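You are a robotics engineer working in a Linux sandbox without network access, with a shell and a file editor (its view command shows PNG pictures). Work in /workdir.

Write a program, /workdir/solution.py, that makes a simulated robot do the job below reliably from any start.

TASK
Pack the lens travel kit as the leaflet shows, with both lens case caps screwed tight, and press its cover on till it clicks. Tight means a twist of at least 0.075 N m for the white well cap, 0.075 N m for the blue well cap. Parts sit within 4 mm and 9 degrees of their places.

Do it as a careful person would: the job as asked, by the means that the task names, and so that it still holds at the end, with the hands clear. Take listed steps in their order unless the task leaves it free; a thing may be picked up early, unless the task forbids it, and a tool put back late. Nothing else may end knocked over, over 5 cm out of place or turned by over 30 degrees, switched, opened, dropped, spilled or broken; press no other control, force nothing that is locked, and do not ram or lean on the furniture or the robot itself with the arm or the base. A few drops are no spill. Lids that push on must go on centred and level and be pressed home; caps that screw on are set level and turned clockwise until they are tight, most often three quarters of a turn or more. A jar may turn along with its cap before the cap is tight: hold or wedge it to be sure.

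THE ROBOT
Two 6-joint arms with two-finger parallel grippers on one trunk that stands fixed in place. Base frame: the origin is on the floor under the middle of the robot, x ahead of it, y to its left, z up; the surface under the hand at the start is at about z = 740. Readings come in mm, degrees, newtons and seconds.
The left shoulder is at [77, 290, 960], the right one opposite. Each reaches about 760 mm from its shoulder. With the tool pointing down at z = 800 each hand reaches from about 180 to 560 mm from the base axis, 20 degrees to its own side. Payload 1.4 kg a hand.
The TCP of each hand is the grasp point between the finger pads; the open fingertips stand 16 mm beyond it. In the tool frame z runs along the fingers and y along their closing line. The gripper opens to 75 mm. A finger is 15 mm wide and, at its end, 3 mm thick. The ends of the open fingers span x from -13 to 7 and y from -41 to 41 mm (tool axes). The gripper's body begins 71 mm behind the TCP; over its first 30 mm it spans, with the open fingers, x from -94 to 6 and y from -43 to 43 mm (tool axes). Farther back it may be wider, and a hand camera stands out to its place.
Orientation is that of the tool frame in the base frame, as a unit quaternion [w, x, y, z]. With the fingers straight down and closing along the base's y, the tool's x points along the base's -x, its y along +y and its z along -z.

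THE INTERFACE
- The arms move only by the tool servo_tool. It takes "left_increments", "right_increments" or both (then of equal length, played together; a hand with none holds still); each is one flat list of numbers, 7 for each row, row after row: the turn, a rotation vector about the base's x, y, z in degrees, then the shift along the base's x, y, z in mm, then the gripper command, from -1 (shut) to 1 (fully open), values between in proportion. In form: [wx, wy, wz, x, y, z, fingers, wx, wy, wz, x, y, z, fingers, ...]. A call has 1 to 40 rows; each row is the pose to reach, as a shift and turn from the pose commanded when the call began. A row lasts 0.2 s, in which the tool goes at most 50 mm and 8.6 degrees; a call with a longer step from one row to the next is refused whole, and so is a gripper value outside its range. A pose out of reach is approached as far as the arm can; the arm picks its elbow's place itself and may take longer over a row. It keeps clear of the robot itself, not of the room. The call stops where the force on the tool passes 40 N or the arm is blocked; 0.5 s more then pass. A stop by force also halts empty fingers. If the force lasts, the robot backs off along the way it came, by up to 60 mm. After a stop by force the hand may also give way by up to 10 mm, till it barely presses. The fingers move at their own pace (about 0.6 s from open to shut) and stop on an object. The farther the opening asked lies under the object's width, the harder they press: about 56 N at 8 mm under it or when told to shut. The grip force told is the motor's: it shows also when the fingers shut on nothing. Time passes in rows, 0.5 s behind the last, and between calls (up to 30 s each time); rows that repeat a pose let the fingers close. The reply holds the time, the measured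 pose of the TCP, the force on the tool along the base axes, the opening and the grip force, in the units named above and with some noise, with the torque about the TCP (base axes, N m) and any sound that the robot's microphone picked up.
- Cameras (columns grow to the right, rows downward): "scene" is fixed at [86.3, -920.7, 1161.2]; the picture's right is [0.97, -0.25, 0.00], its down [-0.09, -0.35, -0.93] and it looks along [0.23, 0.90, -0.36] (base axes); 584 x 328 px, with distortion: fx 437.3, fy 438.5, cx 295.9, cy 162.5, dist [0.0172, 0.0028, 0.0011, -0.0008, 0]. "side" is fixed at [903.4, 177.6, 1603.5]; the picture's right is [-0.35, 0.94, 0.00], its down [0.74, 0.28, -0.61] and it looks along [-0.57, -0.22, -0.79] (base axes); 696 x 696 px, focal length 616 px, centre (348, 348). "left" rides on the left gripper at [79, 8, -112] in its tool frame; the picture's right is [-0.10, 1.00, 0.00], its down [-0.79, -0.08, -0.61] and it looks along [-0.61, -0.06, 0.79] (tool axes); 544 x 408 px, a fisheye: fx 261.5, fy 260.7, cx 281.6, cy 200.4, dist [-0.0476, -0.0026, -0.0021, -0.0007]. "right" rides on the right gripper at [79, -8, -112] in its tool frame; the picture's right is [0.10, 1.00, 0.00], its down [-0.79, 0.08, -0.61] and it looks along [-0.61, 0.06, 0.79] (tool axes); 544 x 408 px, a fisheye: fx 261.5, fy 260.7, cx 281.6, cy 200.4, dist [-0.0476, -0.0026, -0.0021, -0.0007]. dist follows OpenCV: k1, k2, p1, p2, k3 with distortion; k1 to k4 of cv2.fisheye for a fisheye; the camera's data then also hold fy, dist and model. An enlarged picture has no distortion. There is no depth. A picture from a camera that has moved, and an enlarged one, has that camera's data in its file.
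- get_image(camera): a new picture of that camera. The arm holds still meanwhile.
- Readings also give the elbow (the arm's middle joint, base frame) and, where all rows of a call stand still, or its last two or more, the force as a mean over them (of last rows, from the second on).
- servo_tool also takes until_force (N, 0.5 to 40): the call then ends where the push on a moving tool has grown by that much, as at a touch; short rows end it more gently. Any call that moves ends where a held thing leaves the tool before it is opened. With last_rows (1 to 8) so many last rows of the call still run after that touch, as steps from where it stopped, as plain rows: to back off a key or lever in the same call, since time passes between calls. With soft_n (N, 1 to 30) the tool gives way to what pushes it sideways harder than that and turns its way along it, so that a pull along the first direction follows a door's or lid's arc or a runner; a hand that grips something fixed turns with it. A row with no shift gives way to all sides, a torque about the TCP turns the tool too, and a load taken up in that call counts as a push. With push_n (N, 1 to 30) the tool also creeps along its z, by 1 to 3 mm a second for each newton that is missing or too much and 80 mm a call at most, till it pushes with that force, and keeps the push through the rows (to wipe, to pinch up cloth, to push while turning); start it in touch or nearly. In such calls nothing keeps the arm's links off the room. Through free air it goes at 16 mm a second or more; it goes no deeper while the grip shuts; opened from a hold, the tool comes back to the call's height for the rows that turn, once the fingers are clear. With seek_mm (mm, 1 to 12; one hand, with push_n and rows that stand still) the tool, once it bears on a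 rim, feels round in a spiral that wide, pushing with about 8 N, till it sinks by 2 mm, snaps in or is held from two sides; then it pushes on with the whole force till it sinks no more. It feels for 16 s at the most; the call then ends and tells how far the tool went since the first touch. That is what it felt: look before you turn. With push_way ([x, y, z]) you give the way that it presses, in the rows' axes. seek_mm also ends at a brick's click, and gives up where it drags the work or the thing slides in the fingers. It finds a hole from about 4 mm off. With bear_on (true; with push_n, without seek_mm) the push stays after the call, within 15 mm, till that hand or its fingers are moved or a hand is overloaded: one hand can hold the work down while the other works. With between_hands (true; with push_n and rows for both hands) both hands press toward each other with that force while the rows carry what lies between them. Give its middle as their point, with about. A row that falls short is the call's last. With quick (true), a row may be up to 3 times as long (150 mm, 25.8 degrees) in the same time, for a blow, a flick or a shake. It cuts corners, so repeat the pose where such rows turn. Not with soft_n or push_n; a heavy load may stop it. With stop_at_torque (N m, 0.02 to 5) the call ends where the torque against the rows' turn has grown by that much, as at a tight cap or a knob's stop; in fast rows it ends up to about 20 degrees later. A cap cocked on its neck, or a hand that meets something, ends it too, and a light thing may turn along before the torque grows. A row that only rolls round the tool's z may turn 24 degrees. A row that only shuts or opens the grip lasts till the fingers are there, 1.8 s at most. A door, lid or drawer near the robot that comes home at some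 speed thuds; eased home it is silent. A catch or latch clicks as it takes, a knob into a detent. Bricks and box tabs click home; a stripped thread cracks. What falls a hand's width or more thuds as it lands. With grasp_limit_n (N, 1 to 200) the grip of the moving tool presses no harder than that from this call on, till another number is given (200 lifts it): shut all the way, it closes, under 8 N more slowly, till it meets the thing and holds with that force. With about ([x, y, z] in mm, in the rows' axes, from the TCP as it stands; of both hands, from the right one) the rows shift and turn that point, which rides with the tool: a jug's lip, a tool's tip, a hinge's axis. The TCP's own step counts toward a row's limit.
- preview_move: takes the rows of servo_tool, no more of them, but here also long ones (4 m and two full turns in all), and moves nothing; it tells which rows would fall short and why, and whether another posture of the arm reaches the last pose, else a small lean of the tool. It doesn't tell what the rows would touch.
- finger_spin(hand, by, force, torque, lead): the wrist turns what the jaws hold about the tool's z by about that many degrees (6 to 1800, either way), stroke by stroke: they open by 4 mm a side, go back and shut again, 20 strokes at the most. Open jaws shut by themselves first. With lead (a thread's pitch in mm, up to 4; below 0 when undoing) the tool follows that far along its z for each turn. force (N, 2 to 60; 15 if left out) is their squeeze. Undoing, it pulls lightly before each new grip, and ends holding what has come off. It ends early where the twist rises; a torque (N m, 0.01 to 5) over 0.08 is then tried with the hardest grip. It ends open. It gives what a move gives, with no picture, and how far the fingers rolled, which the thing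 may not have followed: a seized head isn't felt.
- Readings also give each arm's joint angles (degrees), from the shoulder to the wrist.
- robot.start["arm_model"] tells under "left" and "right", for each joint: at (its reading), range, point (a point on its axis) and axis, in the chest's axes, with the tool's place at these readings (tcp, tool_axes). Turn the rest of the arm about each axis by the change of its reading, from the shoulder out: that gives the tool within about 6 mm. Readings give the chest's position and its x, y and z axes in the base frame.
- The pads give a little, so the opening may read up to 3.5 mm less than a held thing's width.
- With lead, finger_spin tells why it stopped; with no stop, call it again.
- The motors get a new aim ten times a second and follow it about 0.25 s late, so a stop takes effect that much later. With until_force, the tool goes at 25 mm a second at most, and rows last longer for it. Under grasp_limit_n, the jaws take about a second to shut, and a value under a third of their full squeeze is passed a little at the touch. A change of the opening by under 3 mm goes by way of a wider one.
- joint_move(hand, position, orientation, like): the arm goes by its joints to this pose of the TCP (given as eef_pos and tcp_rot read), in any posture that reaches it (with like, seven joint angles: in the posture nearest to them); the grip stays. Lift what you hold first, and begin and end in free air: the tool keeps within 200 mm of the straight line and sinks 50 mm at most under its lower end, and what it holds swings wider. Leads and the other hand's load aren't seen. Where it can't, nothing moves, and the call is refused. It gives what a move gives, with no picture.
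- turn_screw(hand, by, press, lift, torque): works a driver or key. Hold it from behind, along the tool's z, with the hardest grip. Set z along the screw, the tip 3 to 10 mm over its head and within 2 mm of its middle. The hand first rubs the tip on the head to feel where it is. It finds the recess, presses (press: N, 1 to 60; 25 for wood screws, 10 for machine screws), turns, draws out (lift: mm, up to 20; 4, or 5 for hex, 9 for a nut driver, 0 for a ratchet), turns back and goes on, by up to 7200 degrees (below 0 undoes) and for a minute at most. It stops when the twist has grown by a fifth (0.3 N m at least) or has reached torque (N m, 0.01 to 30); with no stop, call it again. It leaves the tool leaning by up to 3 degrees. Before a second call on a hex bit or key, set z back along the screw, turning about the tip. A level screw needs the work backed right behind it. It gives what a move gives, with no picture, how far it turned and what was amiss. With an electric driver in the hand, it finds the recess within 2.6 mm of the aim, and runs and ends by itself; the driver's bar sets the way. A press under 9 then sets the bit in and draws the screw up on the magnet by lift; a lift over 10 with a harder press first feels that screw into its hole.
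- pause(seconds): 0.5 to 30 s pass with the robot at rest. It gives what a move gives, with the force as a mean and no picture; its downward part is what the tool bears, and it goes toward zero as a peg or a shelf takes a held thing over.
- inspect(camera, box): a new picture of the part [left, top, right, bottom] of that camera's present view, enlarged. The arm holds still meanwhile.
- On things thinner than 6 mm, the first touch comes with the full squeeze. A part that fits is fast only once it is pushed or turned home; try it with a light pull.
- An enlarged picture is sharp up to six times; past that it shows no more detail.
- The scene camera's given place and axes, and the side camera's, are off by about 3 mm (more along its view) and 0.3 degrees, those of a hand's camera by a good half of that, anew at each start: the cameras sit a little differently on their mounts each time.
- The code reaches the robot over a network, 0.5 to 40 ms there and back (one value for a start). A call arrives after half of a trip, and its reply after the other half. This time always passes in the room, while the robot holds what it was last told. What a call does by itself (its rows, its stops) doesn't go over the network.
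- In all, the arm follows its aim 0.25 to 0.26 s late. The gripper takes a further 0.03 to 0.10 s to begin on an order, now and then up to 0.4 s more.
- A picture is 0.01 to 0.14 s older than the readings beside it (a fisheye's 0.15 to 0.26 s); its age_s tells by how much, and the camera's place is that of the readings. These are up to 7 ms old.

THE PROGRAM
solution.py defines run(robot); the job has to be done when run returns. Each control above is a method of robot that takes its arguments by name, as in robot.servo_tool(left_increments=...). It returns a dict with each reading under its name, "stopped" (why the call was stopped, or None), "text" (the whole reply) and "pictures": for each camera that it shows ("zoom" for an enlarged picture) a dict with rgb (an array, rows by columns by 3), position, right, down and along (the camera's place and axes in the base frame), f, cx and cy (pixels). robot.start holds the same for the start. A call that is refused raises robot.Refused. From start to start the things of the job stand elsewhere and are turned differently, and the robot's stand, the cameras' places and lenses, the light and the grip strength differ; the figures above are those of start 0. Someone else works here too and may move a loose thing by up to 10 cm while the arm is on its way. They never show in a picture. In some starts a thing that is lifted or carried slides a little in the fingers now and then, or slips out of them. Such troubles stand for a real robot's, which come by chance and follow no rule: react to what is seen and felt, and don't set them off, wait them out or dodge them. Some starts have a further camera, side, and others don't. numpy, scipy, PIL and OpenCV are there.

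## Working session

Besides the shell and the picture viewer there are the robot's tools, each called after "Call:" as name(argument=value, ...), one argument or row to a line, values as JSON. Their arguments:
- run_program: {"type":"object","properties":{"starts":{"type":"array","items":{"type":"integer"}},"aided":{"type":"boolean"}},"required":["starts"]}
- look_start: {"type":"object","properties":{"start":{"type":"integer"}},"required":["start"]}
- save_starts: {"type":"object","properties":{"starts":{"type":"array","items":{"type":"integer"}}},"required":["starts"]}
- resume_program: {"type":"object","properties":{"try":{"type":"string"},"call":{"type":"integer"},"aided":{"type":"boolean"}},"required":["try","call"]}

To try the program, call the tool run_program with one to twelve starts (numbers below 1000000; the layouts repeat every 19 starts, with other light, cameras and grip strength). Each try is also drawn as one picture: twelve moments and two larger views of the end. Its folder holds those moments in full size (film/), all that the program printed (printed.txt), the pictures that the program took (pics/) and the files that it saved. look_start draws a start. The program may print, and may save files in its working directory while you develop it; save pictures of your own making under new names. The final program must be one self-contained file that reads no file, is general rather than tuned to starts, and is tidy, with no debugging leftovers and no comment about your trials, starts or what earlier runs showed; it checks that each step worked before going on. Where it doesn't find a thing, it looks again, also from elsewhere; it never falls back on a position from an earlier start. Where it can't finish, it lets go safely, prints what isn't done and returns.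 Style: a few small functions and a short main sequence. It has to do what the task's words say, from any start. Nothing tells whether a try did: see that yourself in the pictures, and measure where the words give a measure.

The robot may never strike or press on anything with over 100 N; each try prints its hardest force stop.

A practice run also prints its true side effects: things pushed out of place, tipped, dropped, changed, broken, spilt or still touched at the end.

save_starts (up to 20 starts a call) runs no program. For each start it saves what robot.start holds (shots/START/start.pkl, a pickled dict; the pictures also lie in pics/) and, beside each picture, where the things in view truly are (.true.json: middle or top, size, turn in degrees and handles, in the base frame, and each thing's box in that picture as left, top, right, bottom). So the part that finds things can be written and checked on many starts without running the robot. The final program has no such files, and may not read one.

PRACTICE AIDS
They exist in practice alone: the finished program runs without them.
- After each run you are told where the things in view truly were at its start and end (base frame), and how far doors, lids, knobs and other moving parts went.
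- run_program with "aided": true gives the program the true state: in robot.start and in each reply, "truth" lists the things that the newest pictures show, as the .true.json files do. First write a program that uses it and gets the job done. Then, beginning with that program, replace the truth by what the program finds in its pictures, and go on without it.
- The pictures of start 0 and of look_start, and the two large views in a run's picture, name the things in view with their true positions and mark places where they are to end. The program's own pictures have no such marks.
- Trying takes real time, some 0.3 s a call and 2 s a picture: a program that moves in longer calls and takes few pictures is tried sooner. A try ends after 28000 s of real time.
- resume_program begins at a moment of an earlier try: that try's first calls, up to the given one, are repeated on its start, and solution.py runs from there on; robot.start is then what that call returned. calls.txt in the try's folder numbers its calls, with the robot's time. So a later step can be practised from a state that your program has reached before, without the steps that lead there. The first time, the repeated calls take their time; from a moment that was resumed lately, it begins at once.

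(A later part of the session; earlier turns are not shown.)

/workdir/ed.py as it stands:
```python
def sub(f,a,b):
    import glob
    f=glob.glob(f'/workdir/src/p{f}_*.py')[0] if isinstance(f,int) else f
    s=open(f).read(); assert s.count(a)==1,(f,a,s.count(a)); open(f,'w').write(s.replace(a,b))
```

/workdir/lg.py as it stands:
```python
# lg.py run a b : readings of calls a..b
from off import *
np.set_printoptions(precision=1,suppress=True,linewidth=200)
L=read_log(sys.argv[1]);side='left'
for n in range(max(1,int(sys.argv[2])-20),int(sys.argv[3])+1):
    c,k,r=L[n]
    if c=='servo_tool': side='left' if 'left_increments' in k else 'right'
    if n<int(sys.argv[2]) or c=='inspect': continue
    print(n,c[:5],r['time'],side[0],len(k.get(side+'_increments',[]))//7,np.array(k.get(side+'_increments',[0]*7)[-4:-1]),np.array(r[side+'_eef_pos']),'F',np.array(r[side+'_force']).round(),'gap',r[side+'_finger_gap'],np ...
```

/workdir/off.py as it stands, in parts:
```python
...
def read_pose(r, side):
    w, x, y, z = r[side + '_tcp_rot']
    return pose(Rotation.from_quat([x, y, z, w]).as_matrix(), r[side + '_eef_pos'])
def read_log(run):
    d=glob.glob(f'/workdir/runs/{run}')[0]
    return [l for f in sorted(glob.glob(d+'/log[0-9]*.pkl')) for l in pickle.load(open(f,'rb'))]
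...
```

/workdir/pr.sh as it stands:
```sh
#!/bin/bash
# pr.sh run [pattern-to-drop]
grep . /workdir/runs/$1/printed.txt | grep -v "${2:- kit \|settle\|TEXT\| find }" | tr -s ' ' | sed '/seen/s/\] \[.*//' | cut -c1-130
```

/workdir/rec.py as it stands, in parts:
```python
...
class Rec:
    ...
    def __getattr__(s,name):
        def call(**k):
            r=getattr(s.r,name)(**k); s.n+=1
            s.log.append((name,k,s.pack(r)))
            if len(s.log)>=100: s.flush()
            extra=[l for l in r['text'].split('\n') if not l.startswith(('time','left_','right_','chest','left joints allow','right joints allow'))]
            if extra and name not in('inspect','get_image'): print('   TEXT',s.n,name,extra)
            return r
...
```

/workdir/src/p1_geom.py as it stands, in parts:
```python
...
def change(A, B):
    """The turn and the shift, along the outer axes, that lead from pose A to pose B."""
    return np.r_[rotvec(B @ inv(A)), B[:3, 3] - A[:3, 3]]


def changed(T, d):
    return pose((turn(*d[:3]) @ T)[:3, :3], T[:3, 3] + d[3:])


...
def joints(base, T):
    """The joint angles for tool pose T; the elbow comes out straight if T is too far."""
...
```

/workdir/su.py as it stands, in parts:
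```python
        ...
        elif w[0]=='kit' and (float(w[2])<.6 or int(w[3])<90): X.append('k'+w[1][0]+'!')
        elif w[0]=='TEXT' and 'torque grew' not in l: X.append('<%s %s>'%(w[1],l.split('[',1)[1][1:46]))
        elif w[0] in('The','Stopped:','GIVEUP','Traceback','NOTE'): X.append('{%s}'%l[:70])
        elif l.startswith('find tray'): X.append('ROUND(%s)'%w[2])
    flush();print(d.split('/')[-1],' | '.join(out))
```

```bash
cd /workdir && python3 su.py '024*'
```

```text
024_start10 ROUND(0.79) | lenc@80l0 | whic@114l15 P4 l10:187 l10:83T l10:1T seen0.51 | bluc@201r25 P0 pre0.00 {The blue cap: it is not where it was.} <211 stops so far: 1', 'stopped in row 11 (right h> {GIVEUP the right arm was stopped: stopped in row 11 (right hand): the } | blub@211l0 <212 stops so far: 1']> <213 stops so far: 1']> <214 stops so far: 1']> <215 stops so far: 1']> <216 stops so far: 1']> <217 stops so far: 1']> <219 stops so far: 1']> <220 stops so far: 1']> <222 stops so far: 1']> <223 stops so far: 1']> <224 stops so far: 1']> <225 stops so far: 1']> <226 stops so far: 1']> <227 stops so far: 1']> <228 stops so far: 1']> <229 stops so far: 1']> <232 stops so far: 1']> <233 stops so far: 1']> <238 stops so far: 1']> <239 stops so far: 1']> <240 stops so far: 1']> <241 stops so far: 1']> <242 stops so far: 1']> <243 stops so far: 1']> | blub@247l5 <248 stops so far: 1']> <249 stops so far: 1']> <251 stops so far: 1']> <252 stops so far: 1']> <254 stops so far: 1']> <255 stops so far: 1']> <256 stops so far: 1']> <257 stops so far: 1']> <258 stops so far: 1']> <259 stops so far: 1']> <260 stops so far: 1']> <261 stops so far: 1']> <262 stops so far: 1']> <265 stops so far: 1']> <266 stops so far: 1']> <271 stops so far: 1']> <272 stops so far: 1']> <273 stops so far: 1']> <274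 stops so far: 1']> <275 stops so far: 1']> <276 stops so far: 1']> | blub@280l0 P4 <281 stops so far: 1']> <282 stops so far: 1']> <284 stops so far: 1']> <285 stops so far: 1']> <287 stops so far: 1']> <288 stops so far: 1']> <289 stops so far: 1']> <290 stops so far: 1']> <291 stops so far: 1']> <292 stops so far: 1']> <293 stops so far: 1']> <296 stops so far: 1']> <297 stops so far: 1']> <302 stops so far: 1']> <303 stops so far: 1']> <304 stops so far: 1']> <305 stops so far: 1']> <306 stops so far: 1']> <307 stops so far: 1']> <308 stops so far: 1']> <313 stops so far: 1']> <314 stops so far: 1']> <315 stops so far: 1']> <316 stops so far: 1']> <317 stops so far: 1']> <318 stops so far: 1']> | blub@322l10 <323 stops so far: 1']> <324 stops so far: 1']> <326 stops so far: 1']> <327 stops so far: 1']> <329 stops so far: 1']> <330 stops so far: 1']> <331 stops so far: 1']> <332 stops so far: 1']> <333 stops so far: 1']> <334 stops so far: 1']> <335 stops so far: 1']> <336 stops so far: 1']> <339 stops so far: 1']> <340 stops so far: 1']> <345 stops so far: 1']> <346 stops so far: 1']> <347 stops so far: 1']> <348 stops so far: 1']> <349 stops so far: 1']> <350 stops so far: 1']> | purb@354l15 <355 stops so far: 1']> <356 stops so far: 1']> <357 stops so far: 1']> <359 stops so far: 1']> <360 stops so far: 1']> <362 stops so far: 1']> <363 stops so far: 1']> <364 stops so far: 1']> <365 stops so far: 1']> <366 stops so far: 1']> <367 stops so far: 1']> <368 stops so far: 1']> <371 stops so far: 1']> <372 stops so far: 1']> <377 stops so far: 1']> <378 stops so far: 1']> <379 stops so far: 1']> <380 stops so far: 1']> <381 stops so far: 1']> <382 stops so far: 1']> | purb@386l5 <387 stops so far: 1']> <388 stops so far: 1']> <390 stops so far: 1']> <391 stops so far: 1']>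 <392 stops so far: 1']> <394 stops so far: 1']> <395 stops so far: 1']> <396 stops so far: 1']> <397 stops so far: 1']> <398 stops so far: 1']> <399 stops so far: 1']> <400 stops so far: 1']> <403 stops so far: 1']> <404 stops so far: 1']> <409 stops so far: 1']> <410 stops so far: 1']> <411 stops so far: 1']> <412 stops so far: 1']> <413 stops so far: 1']> <414 stops so far: 1']> | purb@418l0 <419 stops so far: 1']> <420 stops so far: 1']> <422 stops so far: 1']> <423 stops so far: 1']> <425 stops so far: 1']> <426 stops so far: 1']> <427 stops so far: 1']> <428 stops so far: 1']> <429 stops so far: 1']> <430 stops so far: 1']> <433 stops so far: 1']> <434 stops so far: 1']> <435 stops so far: 1']> <440 stops so far: 1']> <441 stops so far: 1']> <442 stops so far: 1']> <443 stops so far: 1']> <444 stops so far: 1']> <445 stops so far: 1']> | purb@449l0 <450 stops so far: 1']> <451 stops so far: 1']> <453 stops so far: 1']> <454 stops so far: 1']> <456 stops so far: 1']> <457 stops so far: 1']> <458 stops so far: 1']> <459 stops so far: 1']> <460 stops so far: 1']> <461 stops so far: 1']> <462 stops so far: 1']> <465 stops so far: 1']> <466 stops so far: 1']> <471 stops so far: 1']> <472 stops so far: 1']> <473 stops so far: 1']> <474 stops so far: 1']> <475 stops so far: 1']> <476 stops so far: 1']> | mir@480r35 P12 <481 stops so far: 1']> <482 stops so far: 1']> <483 stops so far: 1']> <484 stops so far: 1']> <485 stops so far: 1']> <486 stops so far: 1']> <488 stops so far: 1']> <489 stops so far: 1']> <490 stops so far: 1']> <492 stops so far: 1']> <493 stops so far: 1']> <494 stops so far: 1']> <495 stops so far: 1']> <496 stops so far: 1']> <497 stops so far: 1']> <498 stops so far: 1']> <499 stops so far: 1']> <500 stops so far: 1']> <501 stops so far: 1']> <504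 stops so far: 1']> <505 stops so far: 1']> <506 stops so far: 1']> <511 stops so far: 1']> <512 stops so far: 1']> <513 stops so far: 1']> <514 stops so far: 1']> <515 stops so far: 1']> <516 stops so far: 1']> <517 stops so far: 1']> <522 stops so far: 1']> <523 stops so far: 1']> <524 stops so far: 1']> <525 stops so far: 1']> <526 stops so far: 1']> <527 stops so far: 1']> <528 stops so far: 1']> <529 stops so far: 1']> <534 stops so far: 1']> <535 stops so far: 1']> <536 stops so far: 1']> <537 stops so far: 1']> <538 stops so far: 1']> <539 stops so far: 1']> <540 stops so far: 1']> <541 stops so far: 1']> <542 stops so far: 1']> <543 stops so far: 1']> <544 stops so far: 1']> <549 stops so far: 1']> <550 stops so far: 1']> <551 stops so far: 1']> <552 stops so far: 1']> <553 stops so far: 1']> <554 stops so far: 1']> <555 stops so far: 1']> <556 stops so far: 1']> <557 stops so far: 1']> <558 stops so far: 1']> <559 stops so far: 1']> <560 stops so far: 1']> <561 stops so far: 1']> seen0.10 {The mirror: it does not sit in its place.} <566 stops so far: 1']> <567 stops so far: 1']> <568 stops so far: 1']> <569 stops so far: 1']> <570 stops so far: 1']> <571 stops so far: 1']> <573 stops so far: 1']> <574 stops so far: 1']> <576 stops so far: 1']> <577 stops so far: 1']> <579 stops so far: 1']> <580 stops so far: 1']> <581 stops so far: 1']> <583 stops so far: 1']> <584 stops so far: 1']> <586 stops so far: 1']> <587 stops so far: 1']> <589 stops so far: 1']> <590 stops so far: 1']> <592 stops so far: 1']> <593 stops so far: 1']> <594 stops so far: 1']> <595 stops so far: 1']> <597 stops so far: 1']> <598 stops so far: 1']> <600 stops so far: 1']> <601 stops so far: 1']> <603 stops so far: 1']> <604 stops so far: 1']> <606 stops so far: 1']> <607 stops so far: 1']>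 ROUND(0.95) <609 stops so far: 1']> <610 stops so far: 1']> <612 stops so far: 1']> <613 stops so far: 1']> <615 stops so far: 1']> <616 stops so far: 1']> <617 stops so far: 1']> <619 stops so far: 1']> <620 stops so far: 1']> <622 stops so far: 1']> <623 stops so far: 1']> <625 stops so far: 1']> <626 stops so far: 1']> <627 stops so far: 1']> <628 stops so far: 1']> <630 stops so far: 1']> <631 stops so far: 1']> <633 stops so far: 1']> <634 stops so far: 1']> <636 stops so far: 1']> <637 stops so far: 1']> <639 stops so far: 1']> <640 stops so far: 1']> <642 stops so far: 1']> <643 stops so far: 1']> <645 stops so far: 1']> <646 stops so far: 1']> ROUND(0.91) <648 stops so far: 1']> <649 stops so far: 1']> <651 stops so far: 1']> <652 stops so far: 1']> <654 stops so far: 1']> <655 stops so far: 1']> <657 stops so far: 1']> <658 stops so far: 1']> <660 stops so far: 1']> <661 stops so far: 1']> <663 stops so far: 1']> <664 stops so far: 1']> <666 stops so far: 1']> <667 stops so far: 1']> <669 stops so far: 1']> <670 stops so far: 1']> <671 stops so far: 1']> <672 stops so far: 1']> <674 stops so far: 1']> <675 stops so far: 1']> <677 stops so far: 1']> <678 stops so far: 1']> <680 stops so far: 1']> <681 stops so far: 1']> <683 stops so far: 1']> <684 stops so far: 1']> ROUND(0.90) {GIVEUP the mirror is not in sight} <686 stops so far: 1']> <687 stops so far: 1']> {Stopped: too many rounds. Not done: blue cap, mirror, wipes, tweezers }
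024_start12 ROUND(0.87) | lenc@78r0 | whic@110r45 r5:189 r5:82T r5:-0T | bluc@185r5 r16:187 r1:84T r15:0T | blub@259r40 | blub@292r40 | blub@325l35 | blub@360l10 P3 seen0.00 {The blue blister: it does not sit in its place.} ROUND(0.79) ROUND(0.88) ROUND(0.87) {GIVEUP the blue blister is not in sight} | purb@514l40 | purb@549l40 | purb@582r30 | purb@617l5 P5 seen0.24 {The purple blister: it does not sit in its place.} ROUND(0.87) ROUND(0.91) ROUND(0.91) {GIVEUP the purple blister is not in sight} {Stopped: too many rounds. Not done: blue blister, purple blister, mirr}
024_start17 ROUND(0.84) | lenc@81r0 | whic@112r15 P10 seen0.54 seen0.49 {The white cap: the fingers missed it.} ROUND(0.60) | whic@230r30 P0 pre0.00 {The white cap: it is not where it was.} ROUND(0.56) ROUND(0.64) ROUND(0.68) {GIVEUP the white cap is not in sight} {Stopped: too many rounds. Not done: white cap, blue cap, blue blister,}
024_start18 ROUND(0.89) | lenc@79r5 P2 seen0.43 seen0.49 | whic@111r5 r10:192 r10:80T r10:1T | bluc@191r30 l10:197 l10:72T l10:0T | blub@270l15 | blub@302l25 | blub@334l30 | blub@366l20 | purb@399l5 pre0.39 | purb@429l10 | purb@460l20 | purb@492l20 seen0.42 seen0.38 | mir@526r5 P9 | wip@585r5 | twet@615r5 P6 | wan@661r10 P7 | solb@716r5 | salb@747r25 | cleb@779r0 | drob@810r15 P2 | cov@843l10 P3 <874 heard: snap']> {The kit is packed and its cover has clicked on.}
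024_start9 ROUND(0.88) | lenc@78r0 | whic@108r5 r1:197 r1:74T r0:1T | bluc@184r5 r5:197 r5:74T r5:1T | blub@255r20 P2 | blub@292l35 P3 <325 stops so far: 1, the hardest at 40 N', 'stopp> {The blue blister: the left arm was stopped: stopped in row 6 (left han} <326 stops so far: 1, the hardest at 40 N']> <327 stops so far: 2, the hardest at 40 N', 'stopp> <328 stops so far: 3, the hardest at 40 N', 'stopp> <329 stops so far: 4, the hardest at 40 N', 'stopp> <330 stops so far: 5, the hardest at 40 N', 'stopp> {GIVEUP the left arm was stopped: stopped in row 1 (left hand): the arm} | blub@330l30 P0 <331 stops so far: 6, the hardest at 40 N', 'stopp> {The blue blister: the left arm was stopped: stopped in row 2 (left han} <332 stops so far: 7, the hardest at 40 N', 'stopp> <333 stops so far: 8, the hardest at 40 N', 'stopp> <334 stops so far: 9, the hardest at 40 N', 'stopp> {GIVEUP the left arm was stopped: stopped in row 3 (left hand): the arm} | blub@334l25 P0 <335 stops so far: 10, the hardest at 40 N', 'stop> {The blue blister: the left arm was stopped: stopped in row 3 (left han} <336 stops so far: 10, the hardest at 40 N']> <337 stops so far: 10, the hardest at 40 N']> <338 stops so far: 10, the hardest at 40 N']> <339 stops so far: 10, the hardest at 40 N']> <340 stops so far: 10, the hardest at 40 N']> <341 stops so far: 10, the hardest at 40 N']> <343 stops so far: 10, the hardest at 40 N']> <344 stops so far: 10, the hardest at 40 N']> <346 stops so far: 10, the hardest at 40 N']> <347 stops so far: 10, the hardest at 40 N']> <349 stops so far: 10, the hardest at 40 N']> <350 stops so far: 10, the hardest at 40 N']> <352 stops so far: 10, the hardest at 40 N']> <353 stops so far: 10, the hardest at 40 N']> <355 stops so far: 10, the hardest at 40 N']> <356 stops so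 far: 10, the hardest at 40 N']> <357 stops so far: 10, the hardest at 40 N']> <358 stops so far: 10, the hardest at 40 N']> <360 stops so far: 10, the hardest at 40 N']> <361 stops so far: 10, the hardest at 40 N']> <363 stops so far: 10, the hardest at 40 N']> <364 stops so far: 10, the hardest at 40 N']> <366 stops so far: 10, the hardest at 40 N']> <367 stops so far: 10, the hardest at 40 N']> <369 stops so far: 10, the hardest at 40 N']> <370 stops so far: 10, the hardest at 40 N']> <372 stops so far: 10, the hardest at 40 N']> <373 stops so far: 10, the hardest at 40 N']> <375 stops so far: 10, the hardest at 40 N']> <376 stops so far: 10, the hardest at 40 N']> ROUND(0.84) <378 stops so far: 10, the hardest at 40 N']> <379 stops so far: 10, the hardest at 40 N']> <381 stops so far: 10, the hardest at 40 N']> <382 stops so far: 10, the hardest at 40 N']> <384 stops so far: 10, the hardest at 40 N']> <385 stops so far: 10, the hardest at 40 N']> <387 stops so far: 10, the hardest at 40 N']> <388 stops so far: 10, the hardest at 40 N']> <390 stops so far: 10, the hardest at 40 N']> <391 stops so far: 10, the hardest at 40 N']> <393 stops so far: 10, the hardest at 40 N']> <394 stops so far: 10, the hardest at 40 N']> <396 stops so far: 10, the hardest at 40 N']> <397 stops so far: 10, the hardest at 40 N']> <399 stops so far: 10, the hardest at 40 N']> <400 stops so far: 10, the hardest at 40 N']> <401 stops so far: 10, the hardest at 40 N']> <402 stops so far: 10, the hardest at 40 N']> <404 stops so far: 10, the hardest at 40 N']> <405 stops so far: 10, the hardest at 40 N']> <407 stops so far: 10, the hardest at 40 N']> <408 stops so far: 10, the hardest at 40 N']> <410 stops so far: 10, the hardest at 40 N']> <411 stops so far: 10, the hardest at 40 N']> <413 stops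 so far: 10, the hardest at 40 N']> <414 stops so far: 10, the hardest at 40 N']> ROUND(0.86) <416 stops so far: 10, the hardest at 40 N']> <417 stops so far: 10, the hardest at 40 N']> <419 stops so far: 10, the hardest at 40 N']> <420 stops so far: 10, the hardest at 40 N']> <421 stops so far: 10, the hardest at 40 N']> <423 stops so far: 10, the hardest at 40 N']> <424 stops so far: 10, the hardest at 40 N']> <426 stops so far: 10, the hardest at 40 N']> <427 stops so far: 10, the hardest at 40 N']> <429 stops so far: 10, the hardest at 40 N']> <430 stops so far: 10, the hardest at 40 N']> <432 stops so far: 10, the hardest at 40 N']> <433 stops so far: 10, the hardest at 40 N']> <434 stops so far: 10, the hardest at 40 N']> <435 stops so far: 10, the hardest at 40 N']> <437 stops so far: 10, the hardest at 40 N']> <438 stops so far: 10, the hardest at 40 N']> <440 stops so far: 10, the hardest at 40 N']> <441 stops so far: 10, the hardest at 40 N']> <443 stops so far: 10, the hardest at 40 N']> <444 stops so far: 10, the hardest at 40 N']> <446 stops so far: 10, the hardest at 40 N']> <447 stops so far: 10, the hardest at 40 N']> <449 stops so far: 10, the hardest at 40 N']> <450 stops so far: 10, the hardest at 40 N']> <452 stops so far: 10, the hardest at 40 N']> <453 stops so far: 10, the hardest at 40 N']> ROUND(0.86) {GIVEUP the blue blister is not in sight} <455 stops so far: 10, the hardest at 40 N']> <456 stops so far: 10, the hardest at 40 N']> {Stopped: too many rounds. Not done: blue blister, blue blister, blue b}
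```

```bash
cd /workdir && python3 - <<'E'
from ed import sub
sub('rec.py',"'right joints allow'))","'right joints allow','stops so far'))")
sub('su.py',"        elif w[0]=='TEXT' and 'torque grew' not in l: X.append('<%s %s>'%(w[1],l.split('[',1)[1][1:46]))",
"        elif w[0]=='TEXT':\n            t=re.sub(r\"'stops so far[^']*',? ?\",'',l.split('[',1)[1]).replace('stopped in row','row')\n            if len(t)>3 and 'torque grew' not in t: X.append('<%s %s>'%(w[1],t[1:70]))")
sub('su.py',"' | '.join(out))","' | '.join(out)[:1800])")
E
grep -h 'TEXT.*stopped' runs/024_start10/printed.txt runs/024_start9/printed.txt | grep -v 'torque grew' | cut -c1-330 | head -6;  ./pr.sh 024_start9 ' kit \|TEXT\| find ' | awk '/^== blue blister 255/{p=1} p' | head -42; python3 lg.py 024_start9 312 328 j | cut -c1-200
```

```text
   TEXT 211 servo_tool ['stops so far: 1', 'stopped in row 11 (right hand): the arm was blocked; the commanded pose is now the measured one']
   TEXT 325 servo_tool ['stops so far: 1, the hardest at 40 N', 'stopped in row 6 (left hand): the force on the tool passed its limit at 40 N (the readings are from after the stop); the commanded pose is now the measured one']
   TEXT 327 servo_tool ['stops so far: 2, the hardest at 40 N', 'stopped in row 1 (left hand): the arm was blocked; the commanded pose is now the measured one']
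   TEXT 328 servo_tool ['stops so far: 3, the hardest at 40 N', 'stopped in row 2 (left hand): the force on the tool passed its limit at 40 N (the readings are from after the stop); the commanded pose is now the measured one']
   TEXT 329 servo_tool ['stops so far: 4, the hardest at 40 N', 'stopped in row 1 (left hand): the arm was blocked (hand on something outside); the commanded pose is now the measured one']
   TEXT 330 servo_tool ['stops so far: 5, the hardest at 40 N', 'stopped in row 1 (left hand): the arm was blocked (hand on something outside); the commanded pose is now the measured one']
== blue blister 255 right cost 1.4 width 7 tilt 20 z 46 [405.9 130.65 745.45] 
 flown [ 0.07 0.17 -0.67 -1.7 -4.62 0.77] 1.00
 pre 0.90 0.99 [-0.02 -0.23 0.39 0.38 -0.54 0.47] z 745.9
 pre 0.97 1.00 [-0.05 -0.39 -0.13 0.47 2.56 -2.69] z 743.2
 settle [-0.81 -4.13 0.41]
 settle [ 1.46 -0.49 6.86]
 settle [0.73 0.02 5.05]
 settle [1.4 0.54 4.18]
 gap 6.1 52.8
 flown [ 0.58 -0.57 0.33 -1.85 4.26 0.8 ] 0.50
 seen 0.69 [59
 seen 0.86 [51, 82
 peck [0 1] [0. 0.] [ 0.16 -1.19 -0.28 2.97 -0.43 -2.77]
 home [-0.42 1.51 -0.44 -6.88 -1.7 6.46]
 peck [0 1] [ 0.46 -0.65] [ 0.1 -0.95 -0.15 1.78 -0.02 -1.23]
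 home [ 0.05 1.13 -0.28 -4.32 -0.63 3.56]
 seen 0.78 [120, 104
== blue blister 292 left cost 4.6 width 7 tilt 35 z 46 [412.13 306.04 744.52] 
 flown [-0.23 -0.05 -0.47 2.77 1.82 -1.77] 0.33
 flown [-0.71 0.01 0.1 1.19 0.78 0.73] 0.00
 pre 0.96 1.00 [-0.02 -0. -0.41 -1.68 -0.27 0.67] z 745.2
 pre 0.97 0.93 [-0.02 -0.2 -0.66 0.23 -0.87 0.89] z 746.1
 settle [-1.15 -1.49 0.04]
 gap 6.1 52.9
 flown [ 0.81 1.04 0.35 -0.08 4.79 -2.19] 0.00
 seen 0.67 [69
 seen 0.79 [69, 33
 peck [ 0 -1] [0. 0.] [ -4.94 -5.25 -0.39 20.96 -23.71 -16.4 ]
 home [ 0.98 0.86 -0.1 -5.03 3.32 14.67]
 peck [ 0 -1] [ 0.47 -0.65] [ -6.22 -6.06 -0.38 25.13 -28.65 -23.39]
 home [ 0.71 1. -0.22 -4.39 2.12 15.97]
 peck [ 0 -1] [0.14 1.12] [ -3.75 -3.98 0.12 15.78 -17.48 -14.15]
 home [ 5.82 6.81 -0.19 -19.48 21.68 73.83]
The blue blister: the left arm was stopped: stopped in row 6 (left hand): the force on the tool passed its limit at 40 N (the read
TROUBLE 325
GIVEUP the left arm was stopped: stopped in row 1 (left hand): the arm was blocked (hand on something outside); the commanded pose
== blue blister 330 left cost 8.5 width 28 tilt 30 z 44 [355.13 175.73 745.51] 
The blue blister: the left arm was stopped: stopped in row 2 (left hand): the force on the tool passed its limit at 40 N (the read
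TROUBLE 331
GIVEUP the left arm was stopped: stopped in row 3 (left hand): the arm was blocked (hand on something outside); the commanded pose
== blue blister 334 left cost 1.7 width 7 tilt 25 z 46 [358.49 263.45 746.61] 
The blue blister: the left arm was stopped: stopped in row 3 (left hand): the arm was blocked (hand on something outside); the com
312 pause 484.0 l 0 [0 0 0] [551.  -22.8 822.5] F [-11.   9.  -0.] gap 6.1 [ 38.  72.   0.  30.  56. 116.  44.]  
317 servo 490.5 l 27 [-10.7   5.1 -38.8] [528.5  -5.1 771.2] F [ 3. -2. -3.] gap 6.1 [ 37.  83.   0.  17.  67. 114.  44.]  
318 servo 491.9 l 4 [12.6 -4.4  3.8] [553.9 -24.6 800.9] F [ 1. -3.  4.] gap 6.1 [ 37.  78.   0.  21.  59. 115.  44.]  
319 servo 493.6 l 6 [-0.4 -1.  36.5] [550.3 -23.6 805.8] F [-5.  5. -2.] gap 6.1 [ 38.  73.   0.  31.  54. 115.  45.]  
320 servo 499.6 l 27 [-13.    5.8 -40.3] [523.7  -2.5 764.4] F [-2.  1.  2.] gap 6.1 [ 37.  83.   0.  17.  67. 114.  44.]  
321 servo 500.9 l 4 [12.9 -5.6  3.7] [552.8 -24.  802.2] F [ 2. -5.  5.] gap 6.1 [ 38.  78.   0.  22.  58. 115.  44.]  
322 servo 502.7 l 6 [-0.1 -0.6 36.5] [549.2 -22.4 807.8] F [-5.  5. -2.] gap 6.1 [ 37.  72.   0.  31.  54. 114.  44.]  
323 servo 509.3 l 30 [-25.1  15.3 -61.8] [533.2 -10.7 773.3] F [-4.  2.  5.] gap 6.1 [ 37.  83.   0.  17.  66. 114.  45.]  
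324 servo 511.9 l 10 [ 24.9 -15.2  25.2] [567.3 -37.7 858.1] F [-2. -2. 18.] gap 6.1 [ 38.  84.   0.  -1.  68. 116.  44.]  
325 servo 513.7 l 6 [ 0.  -0.4 36.5] [571.5 -41.5 854.9] F [ 9. -8.  2.] gap 6.1 [ 38.  80.   0.   7.  63. 117.  45.]  stopped in row 6 (left hand): the force on the too
326 servo 514.5 l 1 [ 0.  0. -8.] [557.3 -30.9 819.8] F [  9. -12.   4.] gap 6.1 [ 38.  81.   0.  11.  64. 117.  45.]  
327 servo 515.1 l 1 [ 0.  0. -8.] [557.  -30.8 819.4] F [-7.  3.  8.] gap 6.1 [ 38.  80.   0.  15.  62. 118.  45.]  stopped in row 1 (left hand): the arm was blocked;
328 servo 518.2 l 2 [0. 0. 0.] [527.6  -9.3 768.6] F [-60.  48.  11.] gap 14.2 [ 40.  83.   0.  19.  65. 124.  47.]  stopped in row 2 (left hand): the force on the too
```

```bash
cd /workdir && python3 - <<'E'
from off import *
np.set_printoptions(precision=1,suppress=True,linewidth=200)
L=read_log('024_start9')
print(L[0][2]['arm_model']['left'])
for n in (311,317,324,325): print(n,L[n][2]['text'].replace('\n',' | ')[:900])
h=np.array([60,300,960.])
C=read_pose(L[0][2],'left')
for n in range(1,330):
    c,k,r=L[n]
    if c=='servo_tool' and 'left_increments' in k:
        R=np.reshape(k['left_increments'],(-1,7));P=[changed(C,x[:6]) for x in R];C=P[-1]
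        if n>300: print(n,'cmd',joints(h,C),'min elbow %.1f'%min(joints(h,T)[2] for T in P),'read',np.array(r['left_joint angles']),change(C,read_pose(r,'left')))
        if r['stopped']: C=read_pose(r,'left')
E
```

```text
{'at': [31.97, 17.21, 0.0, 88.61, 75.19, 89.69, 31.78], 'range': [[-148.0, 173.0], [-88.0, 118.0], [0.0, 0.0], [2.0, 175.0], [-88.0, 88.0], [2.0, 178.0], [-118.0, 118.0]], 'point': [[60.0, 300.0, -40.9], [77.0, 289.4, 0.0], [77.0, 289.4, 0.0], [143.2, 248.0, 252.2], [357.1, 114.5, 243.1], [389.5, 94.4, 168.4], [355.3, 115.4, 133.8]], 'axis': [[0.0, 0.0, -1.0], [0.5295, 0.8483, 0.0], [0.0, 0.0, 0.0], [0.5295, 0.8483, 0.0], [0.5295, 0.8483, 0.0], [0.8482, -0.5294, -0.0178], [0.018, -0.0049, 0.9998]], 'slides': [False, False, False, False, False, False, False], 'tcp': [309.0, 116.2, 3.6], 'tool_axes': [[-0.9998, 0.0033, 0.018], [0.0034, 1.0, 0.0048], [-0.018, 0.0049, -0.9998]]}
311 time: 483.0 | left_eef_pos: [551.0, -22.8, 822.4] | left_tcp_rot: [0.291, -0.1, 0.951, 0.039] | left_force: [-11.2, 8.9, -0.3] | left_mean force: [-10.97, 9.24, -0.05] | left_ft_torque: [-0.1, -0.09, -0.05] | left_finger_gap: 6.1 | left_grasp_force: 52.8 | left_joint angles: [37.8, 71.6, 0.0, 30.0, 55.5, 116.0, 44.4] | left_elbow: [273.9, 134.1, 1043.0] | right_eef_pos: [291.4, -374.0, 965.7] | right_tcp_rot: [0.371, -0.425, 0.799, 0.21] | right_force: [0.1, 0.2, 0.4] | right_mean force: [0.15, 0.6, -0.2] | right_ft_torque: [-0.05, 0.04, -0.01] | right_finger_gap: 25.1 | right_grasp_force: 0.0 | right_joint angles: [-41.7, -3.2, 0.0, 117.3, 76.9, 40.4, -102.9] | right_elbow: [64.1, -302.9, 1224.0] | chest position: [0.1, 0.1, 959.8] | chest axes: [[1.0, 0.0, 0.0], [0.0, 1.0, 0.0], [0.0, 0.0, 1.0]]
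317 time: 490.5 | left_eef_pos: [528.5, -5.1, 771.2] | left_tcp_rot: [0.221, -0.083, 0.968, 0.083] | left_force: [2.9, -1.5, -2.7] | left_ft_torque: [0.24, 0.0, 0.07] | left_finger_gap: 6.1 | left_grasp_force: 52.9 | left_joint angles: [37.2, 83.0, 0.0, 16.6, 67.0, 114.1, 44.0] | left_elbow: [285.0, 130.0, 992.1] | right_eef_pos: [291.4, -374.0, 965.7] | right_tcp_rot: [0.371, -0.425, 0.799, 0.21] | right_force: [0.5, 1.3, -0.1] | right_ft_torque: [-0.01, 0.02, -0.04] | right_finger_gap: 25.1 | right_grasp_force: 0.1 | right_joint angles: [-41.8, -3.2, 0.0, 117.4, 76.9, 40.4, -102.9] | right_elbow: [64.1, -302.9, 1224.0] | left joints allow a turn about the tool's z of: [0.0, 0.0] | chest position: [0.1, 0.1, 959.8] | chest axes: [[1.0, 0.0, 0.0], [0.0, 1.0, 0.0], [0.0, 0.0, 1.0]]
324 time: 511.9 | left_eef_pos: [567.3, -37.7, 858.1] | left_tcp_rot: [0.331, -0.109, 0.937, 0.001] | left_force: [-1.6, -1.5, 18.0] | left_ft_torque: [0.11, 0.19, 0.05] | left_finger_gap: 6.1 | left_grasp_force: 53.5 | left_joint angles: [38.0, 83.5, 0.0, -0.6, 67.5, 116.2, 44.2] | left_elbow: [283.0, 125.8, 989.9] | right_eef_pos: [291.3, -374.0, 965.7] | right_tcp_rot: [0.372, -0.425, 0.798, 0.21] | right_force: [-0.1, 0.6, -0.2] | right_ft_torque: [-0.01, 0.01, -0.02] | right_finger_gap: 25.1 | right_grasp_force: 0.1 | right_joint angles: [-41.8, -3.2, 0.0, 117.4, 76.9, 40.4, -102.9] | right_elbow: [64.1, -302.9, 1224.0] | left joints allow a turn about the tool's z of: [0.0, -70.0] | chest position: [-0.2, 0.1, 959.8] | chest axes: [[1.0, 0.0, 0.0004], [0.0, 1.0, 0.0], [-0.0004, 0.0, 1.0]]
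325 time: 513.7 | left_eef_pos: [571.5, -41.5, 854.9] | left_tcp_rot: [0.338, -0.116, 0.934, 0.003] | left_force: [8.7, -7.7, 1.9] | left_ft_torque: [-0.01, -0.08, 0.04] | left_finger_gap: 6.1 | left_grasp_force: 53.1 | left_joint angles: [38.2, 80.3, 0.0, 7.2, 62.6, 117.1, 45.0] | left_elbow: [280.1, 127.0, 1004.9] | right_eef_pos: [291.4, -374.0, 965.6] | right_tcp_rot: [0.371, -0.425, 0.799, 0.21] | right_force: [0.6, 0.0, -0.1] | right_ft_torque: [0.0, 0.01, 0.0] | right_finger_gap: 25.1 | right_grasp_force: 0.1 | right_joint angles: [-41.7, -3.2, 0.0, 117.3, 76.9, 40.4, -102.9] | right_elbow: [64.1, -302.9, 1224.0] | left joints allow a turn about the tool's z of: [0.0, 0.0] | chest position: [0.1, 0.1, 959.8] | chest axes: [[1.0, 0.0, 0.0], [0.0, 1.0, 0.0], [0.0, 0.0, 1.0]] | stops so far: 1, the hardest at 40 N | stopped in row 6 (left hand): the force on the tool passed its limit at 
301 cmd [-10.6  30.9 107.   51.  -35.7 -99.7] min elbow 107.0 read [ 10.   31.1   0.  106.4  51.3 125.1  99.6] [-0.5  0.1  0.5  1.5  1.4 -0. ]
302 cmd [-10.6  34.  108.6  46.2 -35.7 -99.7] min elbow 107.6 read [ 10.1  33.7   0.  108.3  46.5 125.1  99.3] [-0.6  0.   0.2  1.1  1.4  2.3]
303 cmd [-10.6  34.  108.6  46.2 -35.7 -99.7] min elbow 108.6 read [ 10.1  34.1   0.  108.   46.9 125.2  99.4] [-0.5  0.5  0.3  0.4  1.3  1.1]
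304 cmd [-10.1  30.9 106.3  51.8 -35.1 -99.3] min elbow 106.3 read [  9.8  31.4   0.  106.5  51.3 125.   99.1] [-0.1  0.2  0.  -0.9  1.1 -3.4]
305 cmd [-37.6  61.5  33.4  57.6 -26.2 -44.4] min elbow 33.4 read [ 37.3  62.9   0.   31.1  60.4 116.2  44.4] [ 1.1  1.5  0.3 -2.1  5.8 -4.8]
310 cmd [-37.9  73.   29.   56.4 -25.9 -44.4] min elbow 22.1 read [ 37.8  72.5   0.   29.4  56.  116.   44.5] [-0.3 -0.4  0.2  1.6  0.6  3. ]
317 cmd [-37.6  80.8  20.6  61.7 -24.  -44.6] min elbow 19.8 read [ 37.2  83.    0.   16.6  67.  114.1  44. ] [ 2.3  2.8 -0.  -8.5 12.3 -3.6]
318 cmd [-37.4  78.2  26.   55.4 -24.9 -44.6] min elbow 22.4 read [ 37.4  78.    0.   21.4  58.6 114.7  44.3] [-0.8 -1.  -0.2  4.3 -2.9 22.4]
319 cmd [-37.5  71.5  31.5  54.5 -24.9 -44.6] min elbow 27.4 read [ 37.5  72.9   0.   30.8  54.  114.8  44.7] [ 0.   0.2  0.1  1.1 -0.9 -9.2]
320 cmd [-37.6  79.4  23.5  60.3 -24.  -44.6] min elbow 22.9 read [ 37.3  83.3   0.   17.4  67.4 114.3  44.1] [  3.5   3.8  -0.1 -12.5  14.4 -10.4]
321 cmd [-37.5  78.2  26.   55.4 -24.9 -44.6] min elbow 24.2 read [ 37.5  77.5   0.   22.4  58.4 115.1  44.2] [-0.5 -1.1 -0.3  3.7 -1.6 23.7]
322 cmd [-37.6  71.5  31.5  54.5 -24.9 -44.6] min elbow 27.4 read [ 37.4  72.4   0.   31.4  54.1 114.5  44.5] [ 0.   0.5 -0.1  0.2  0.6 -7.2]
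323 cmd [-37.6  83.8  19.   64.8 -24.  -44.7] min elbow 19.0 read [ 37.4  82.8   0.   16.8  65.5 114.4  44.7] [-1.2 -2.2  0.3  9.3 -3.1 20. ]
324 cmd [-37.6  78.2  26.   55.4 -24.9 -44.6] min elbow 20.3 read [ 38.   83.5   0.   -0.6  67.5 116.2  44.2] [ -4.5  -7.9  -0.2  18.5 -14.9  79.6]
325 cmd [-37.6  71.5  31.5  54.5 -24.9 -44.6] min elbow 27.4 read [ 38.2  80.3   0.    7.2  62.6 117.1  45. ] [ -3.2  -7.1   0.7  22.7 -18.3  39.9]
326 cmd [-38.2  72.4  25.1  52.6 -27.1 -45. ] min elbow 25.1 read [ 38.2  81.3   0.   11.4  63.5 117.   45. ] [  3.6   4.8  -0.1 -14.2  10.6 -27.1]
327 cmd [-38.2  71.7  28.3  50.1 -27.1 -45. ] min elbow 28.3 read [ 38.4  79.5   0.   15.1  61.7 117.6  45.1] [  4.2   4.6   0.1 -14.5  10.7 -19.5]
328 cmd [-38.4  80.2  13.8  62.4 -27.6 -45.1] min elbow 13.8 read [ 40.4  83.    0.   19.3  64.8 124.5  47.2] [ 10.7   3.6   1.9 -29.4  21.5 -50.8]
329 cmd [-40.4  76.2  19.7  69.1 -34.5 -47.2] min elbow 19.7 read [ 40.9  81.    0.   19.9  62.5 126.6  47.7] [  0.3  -2.6   0.4   9.4  -9.  -40.3]
```

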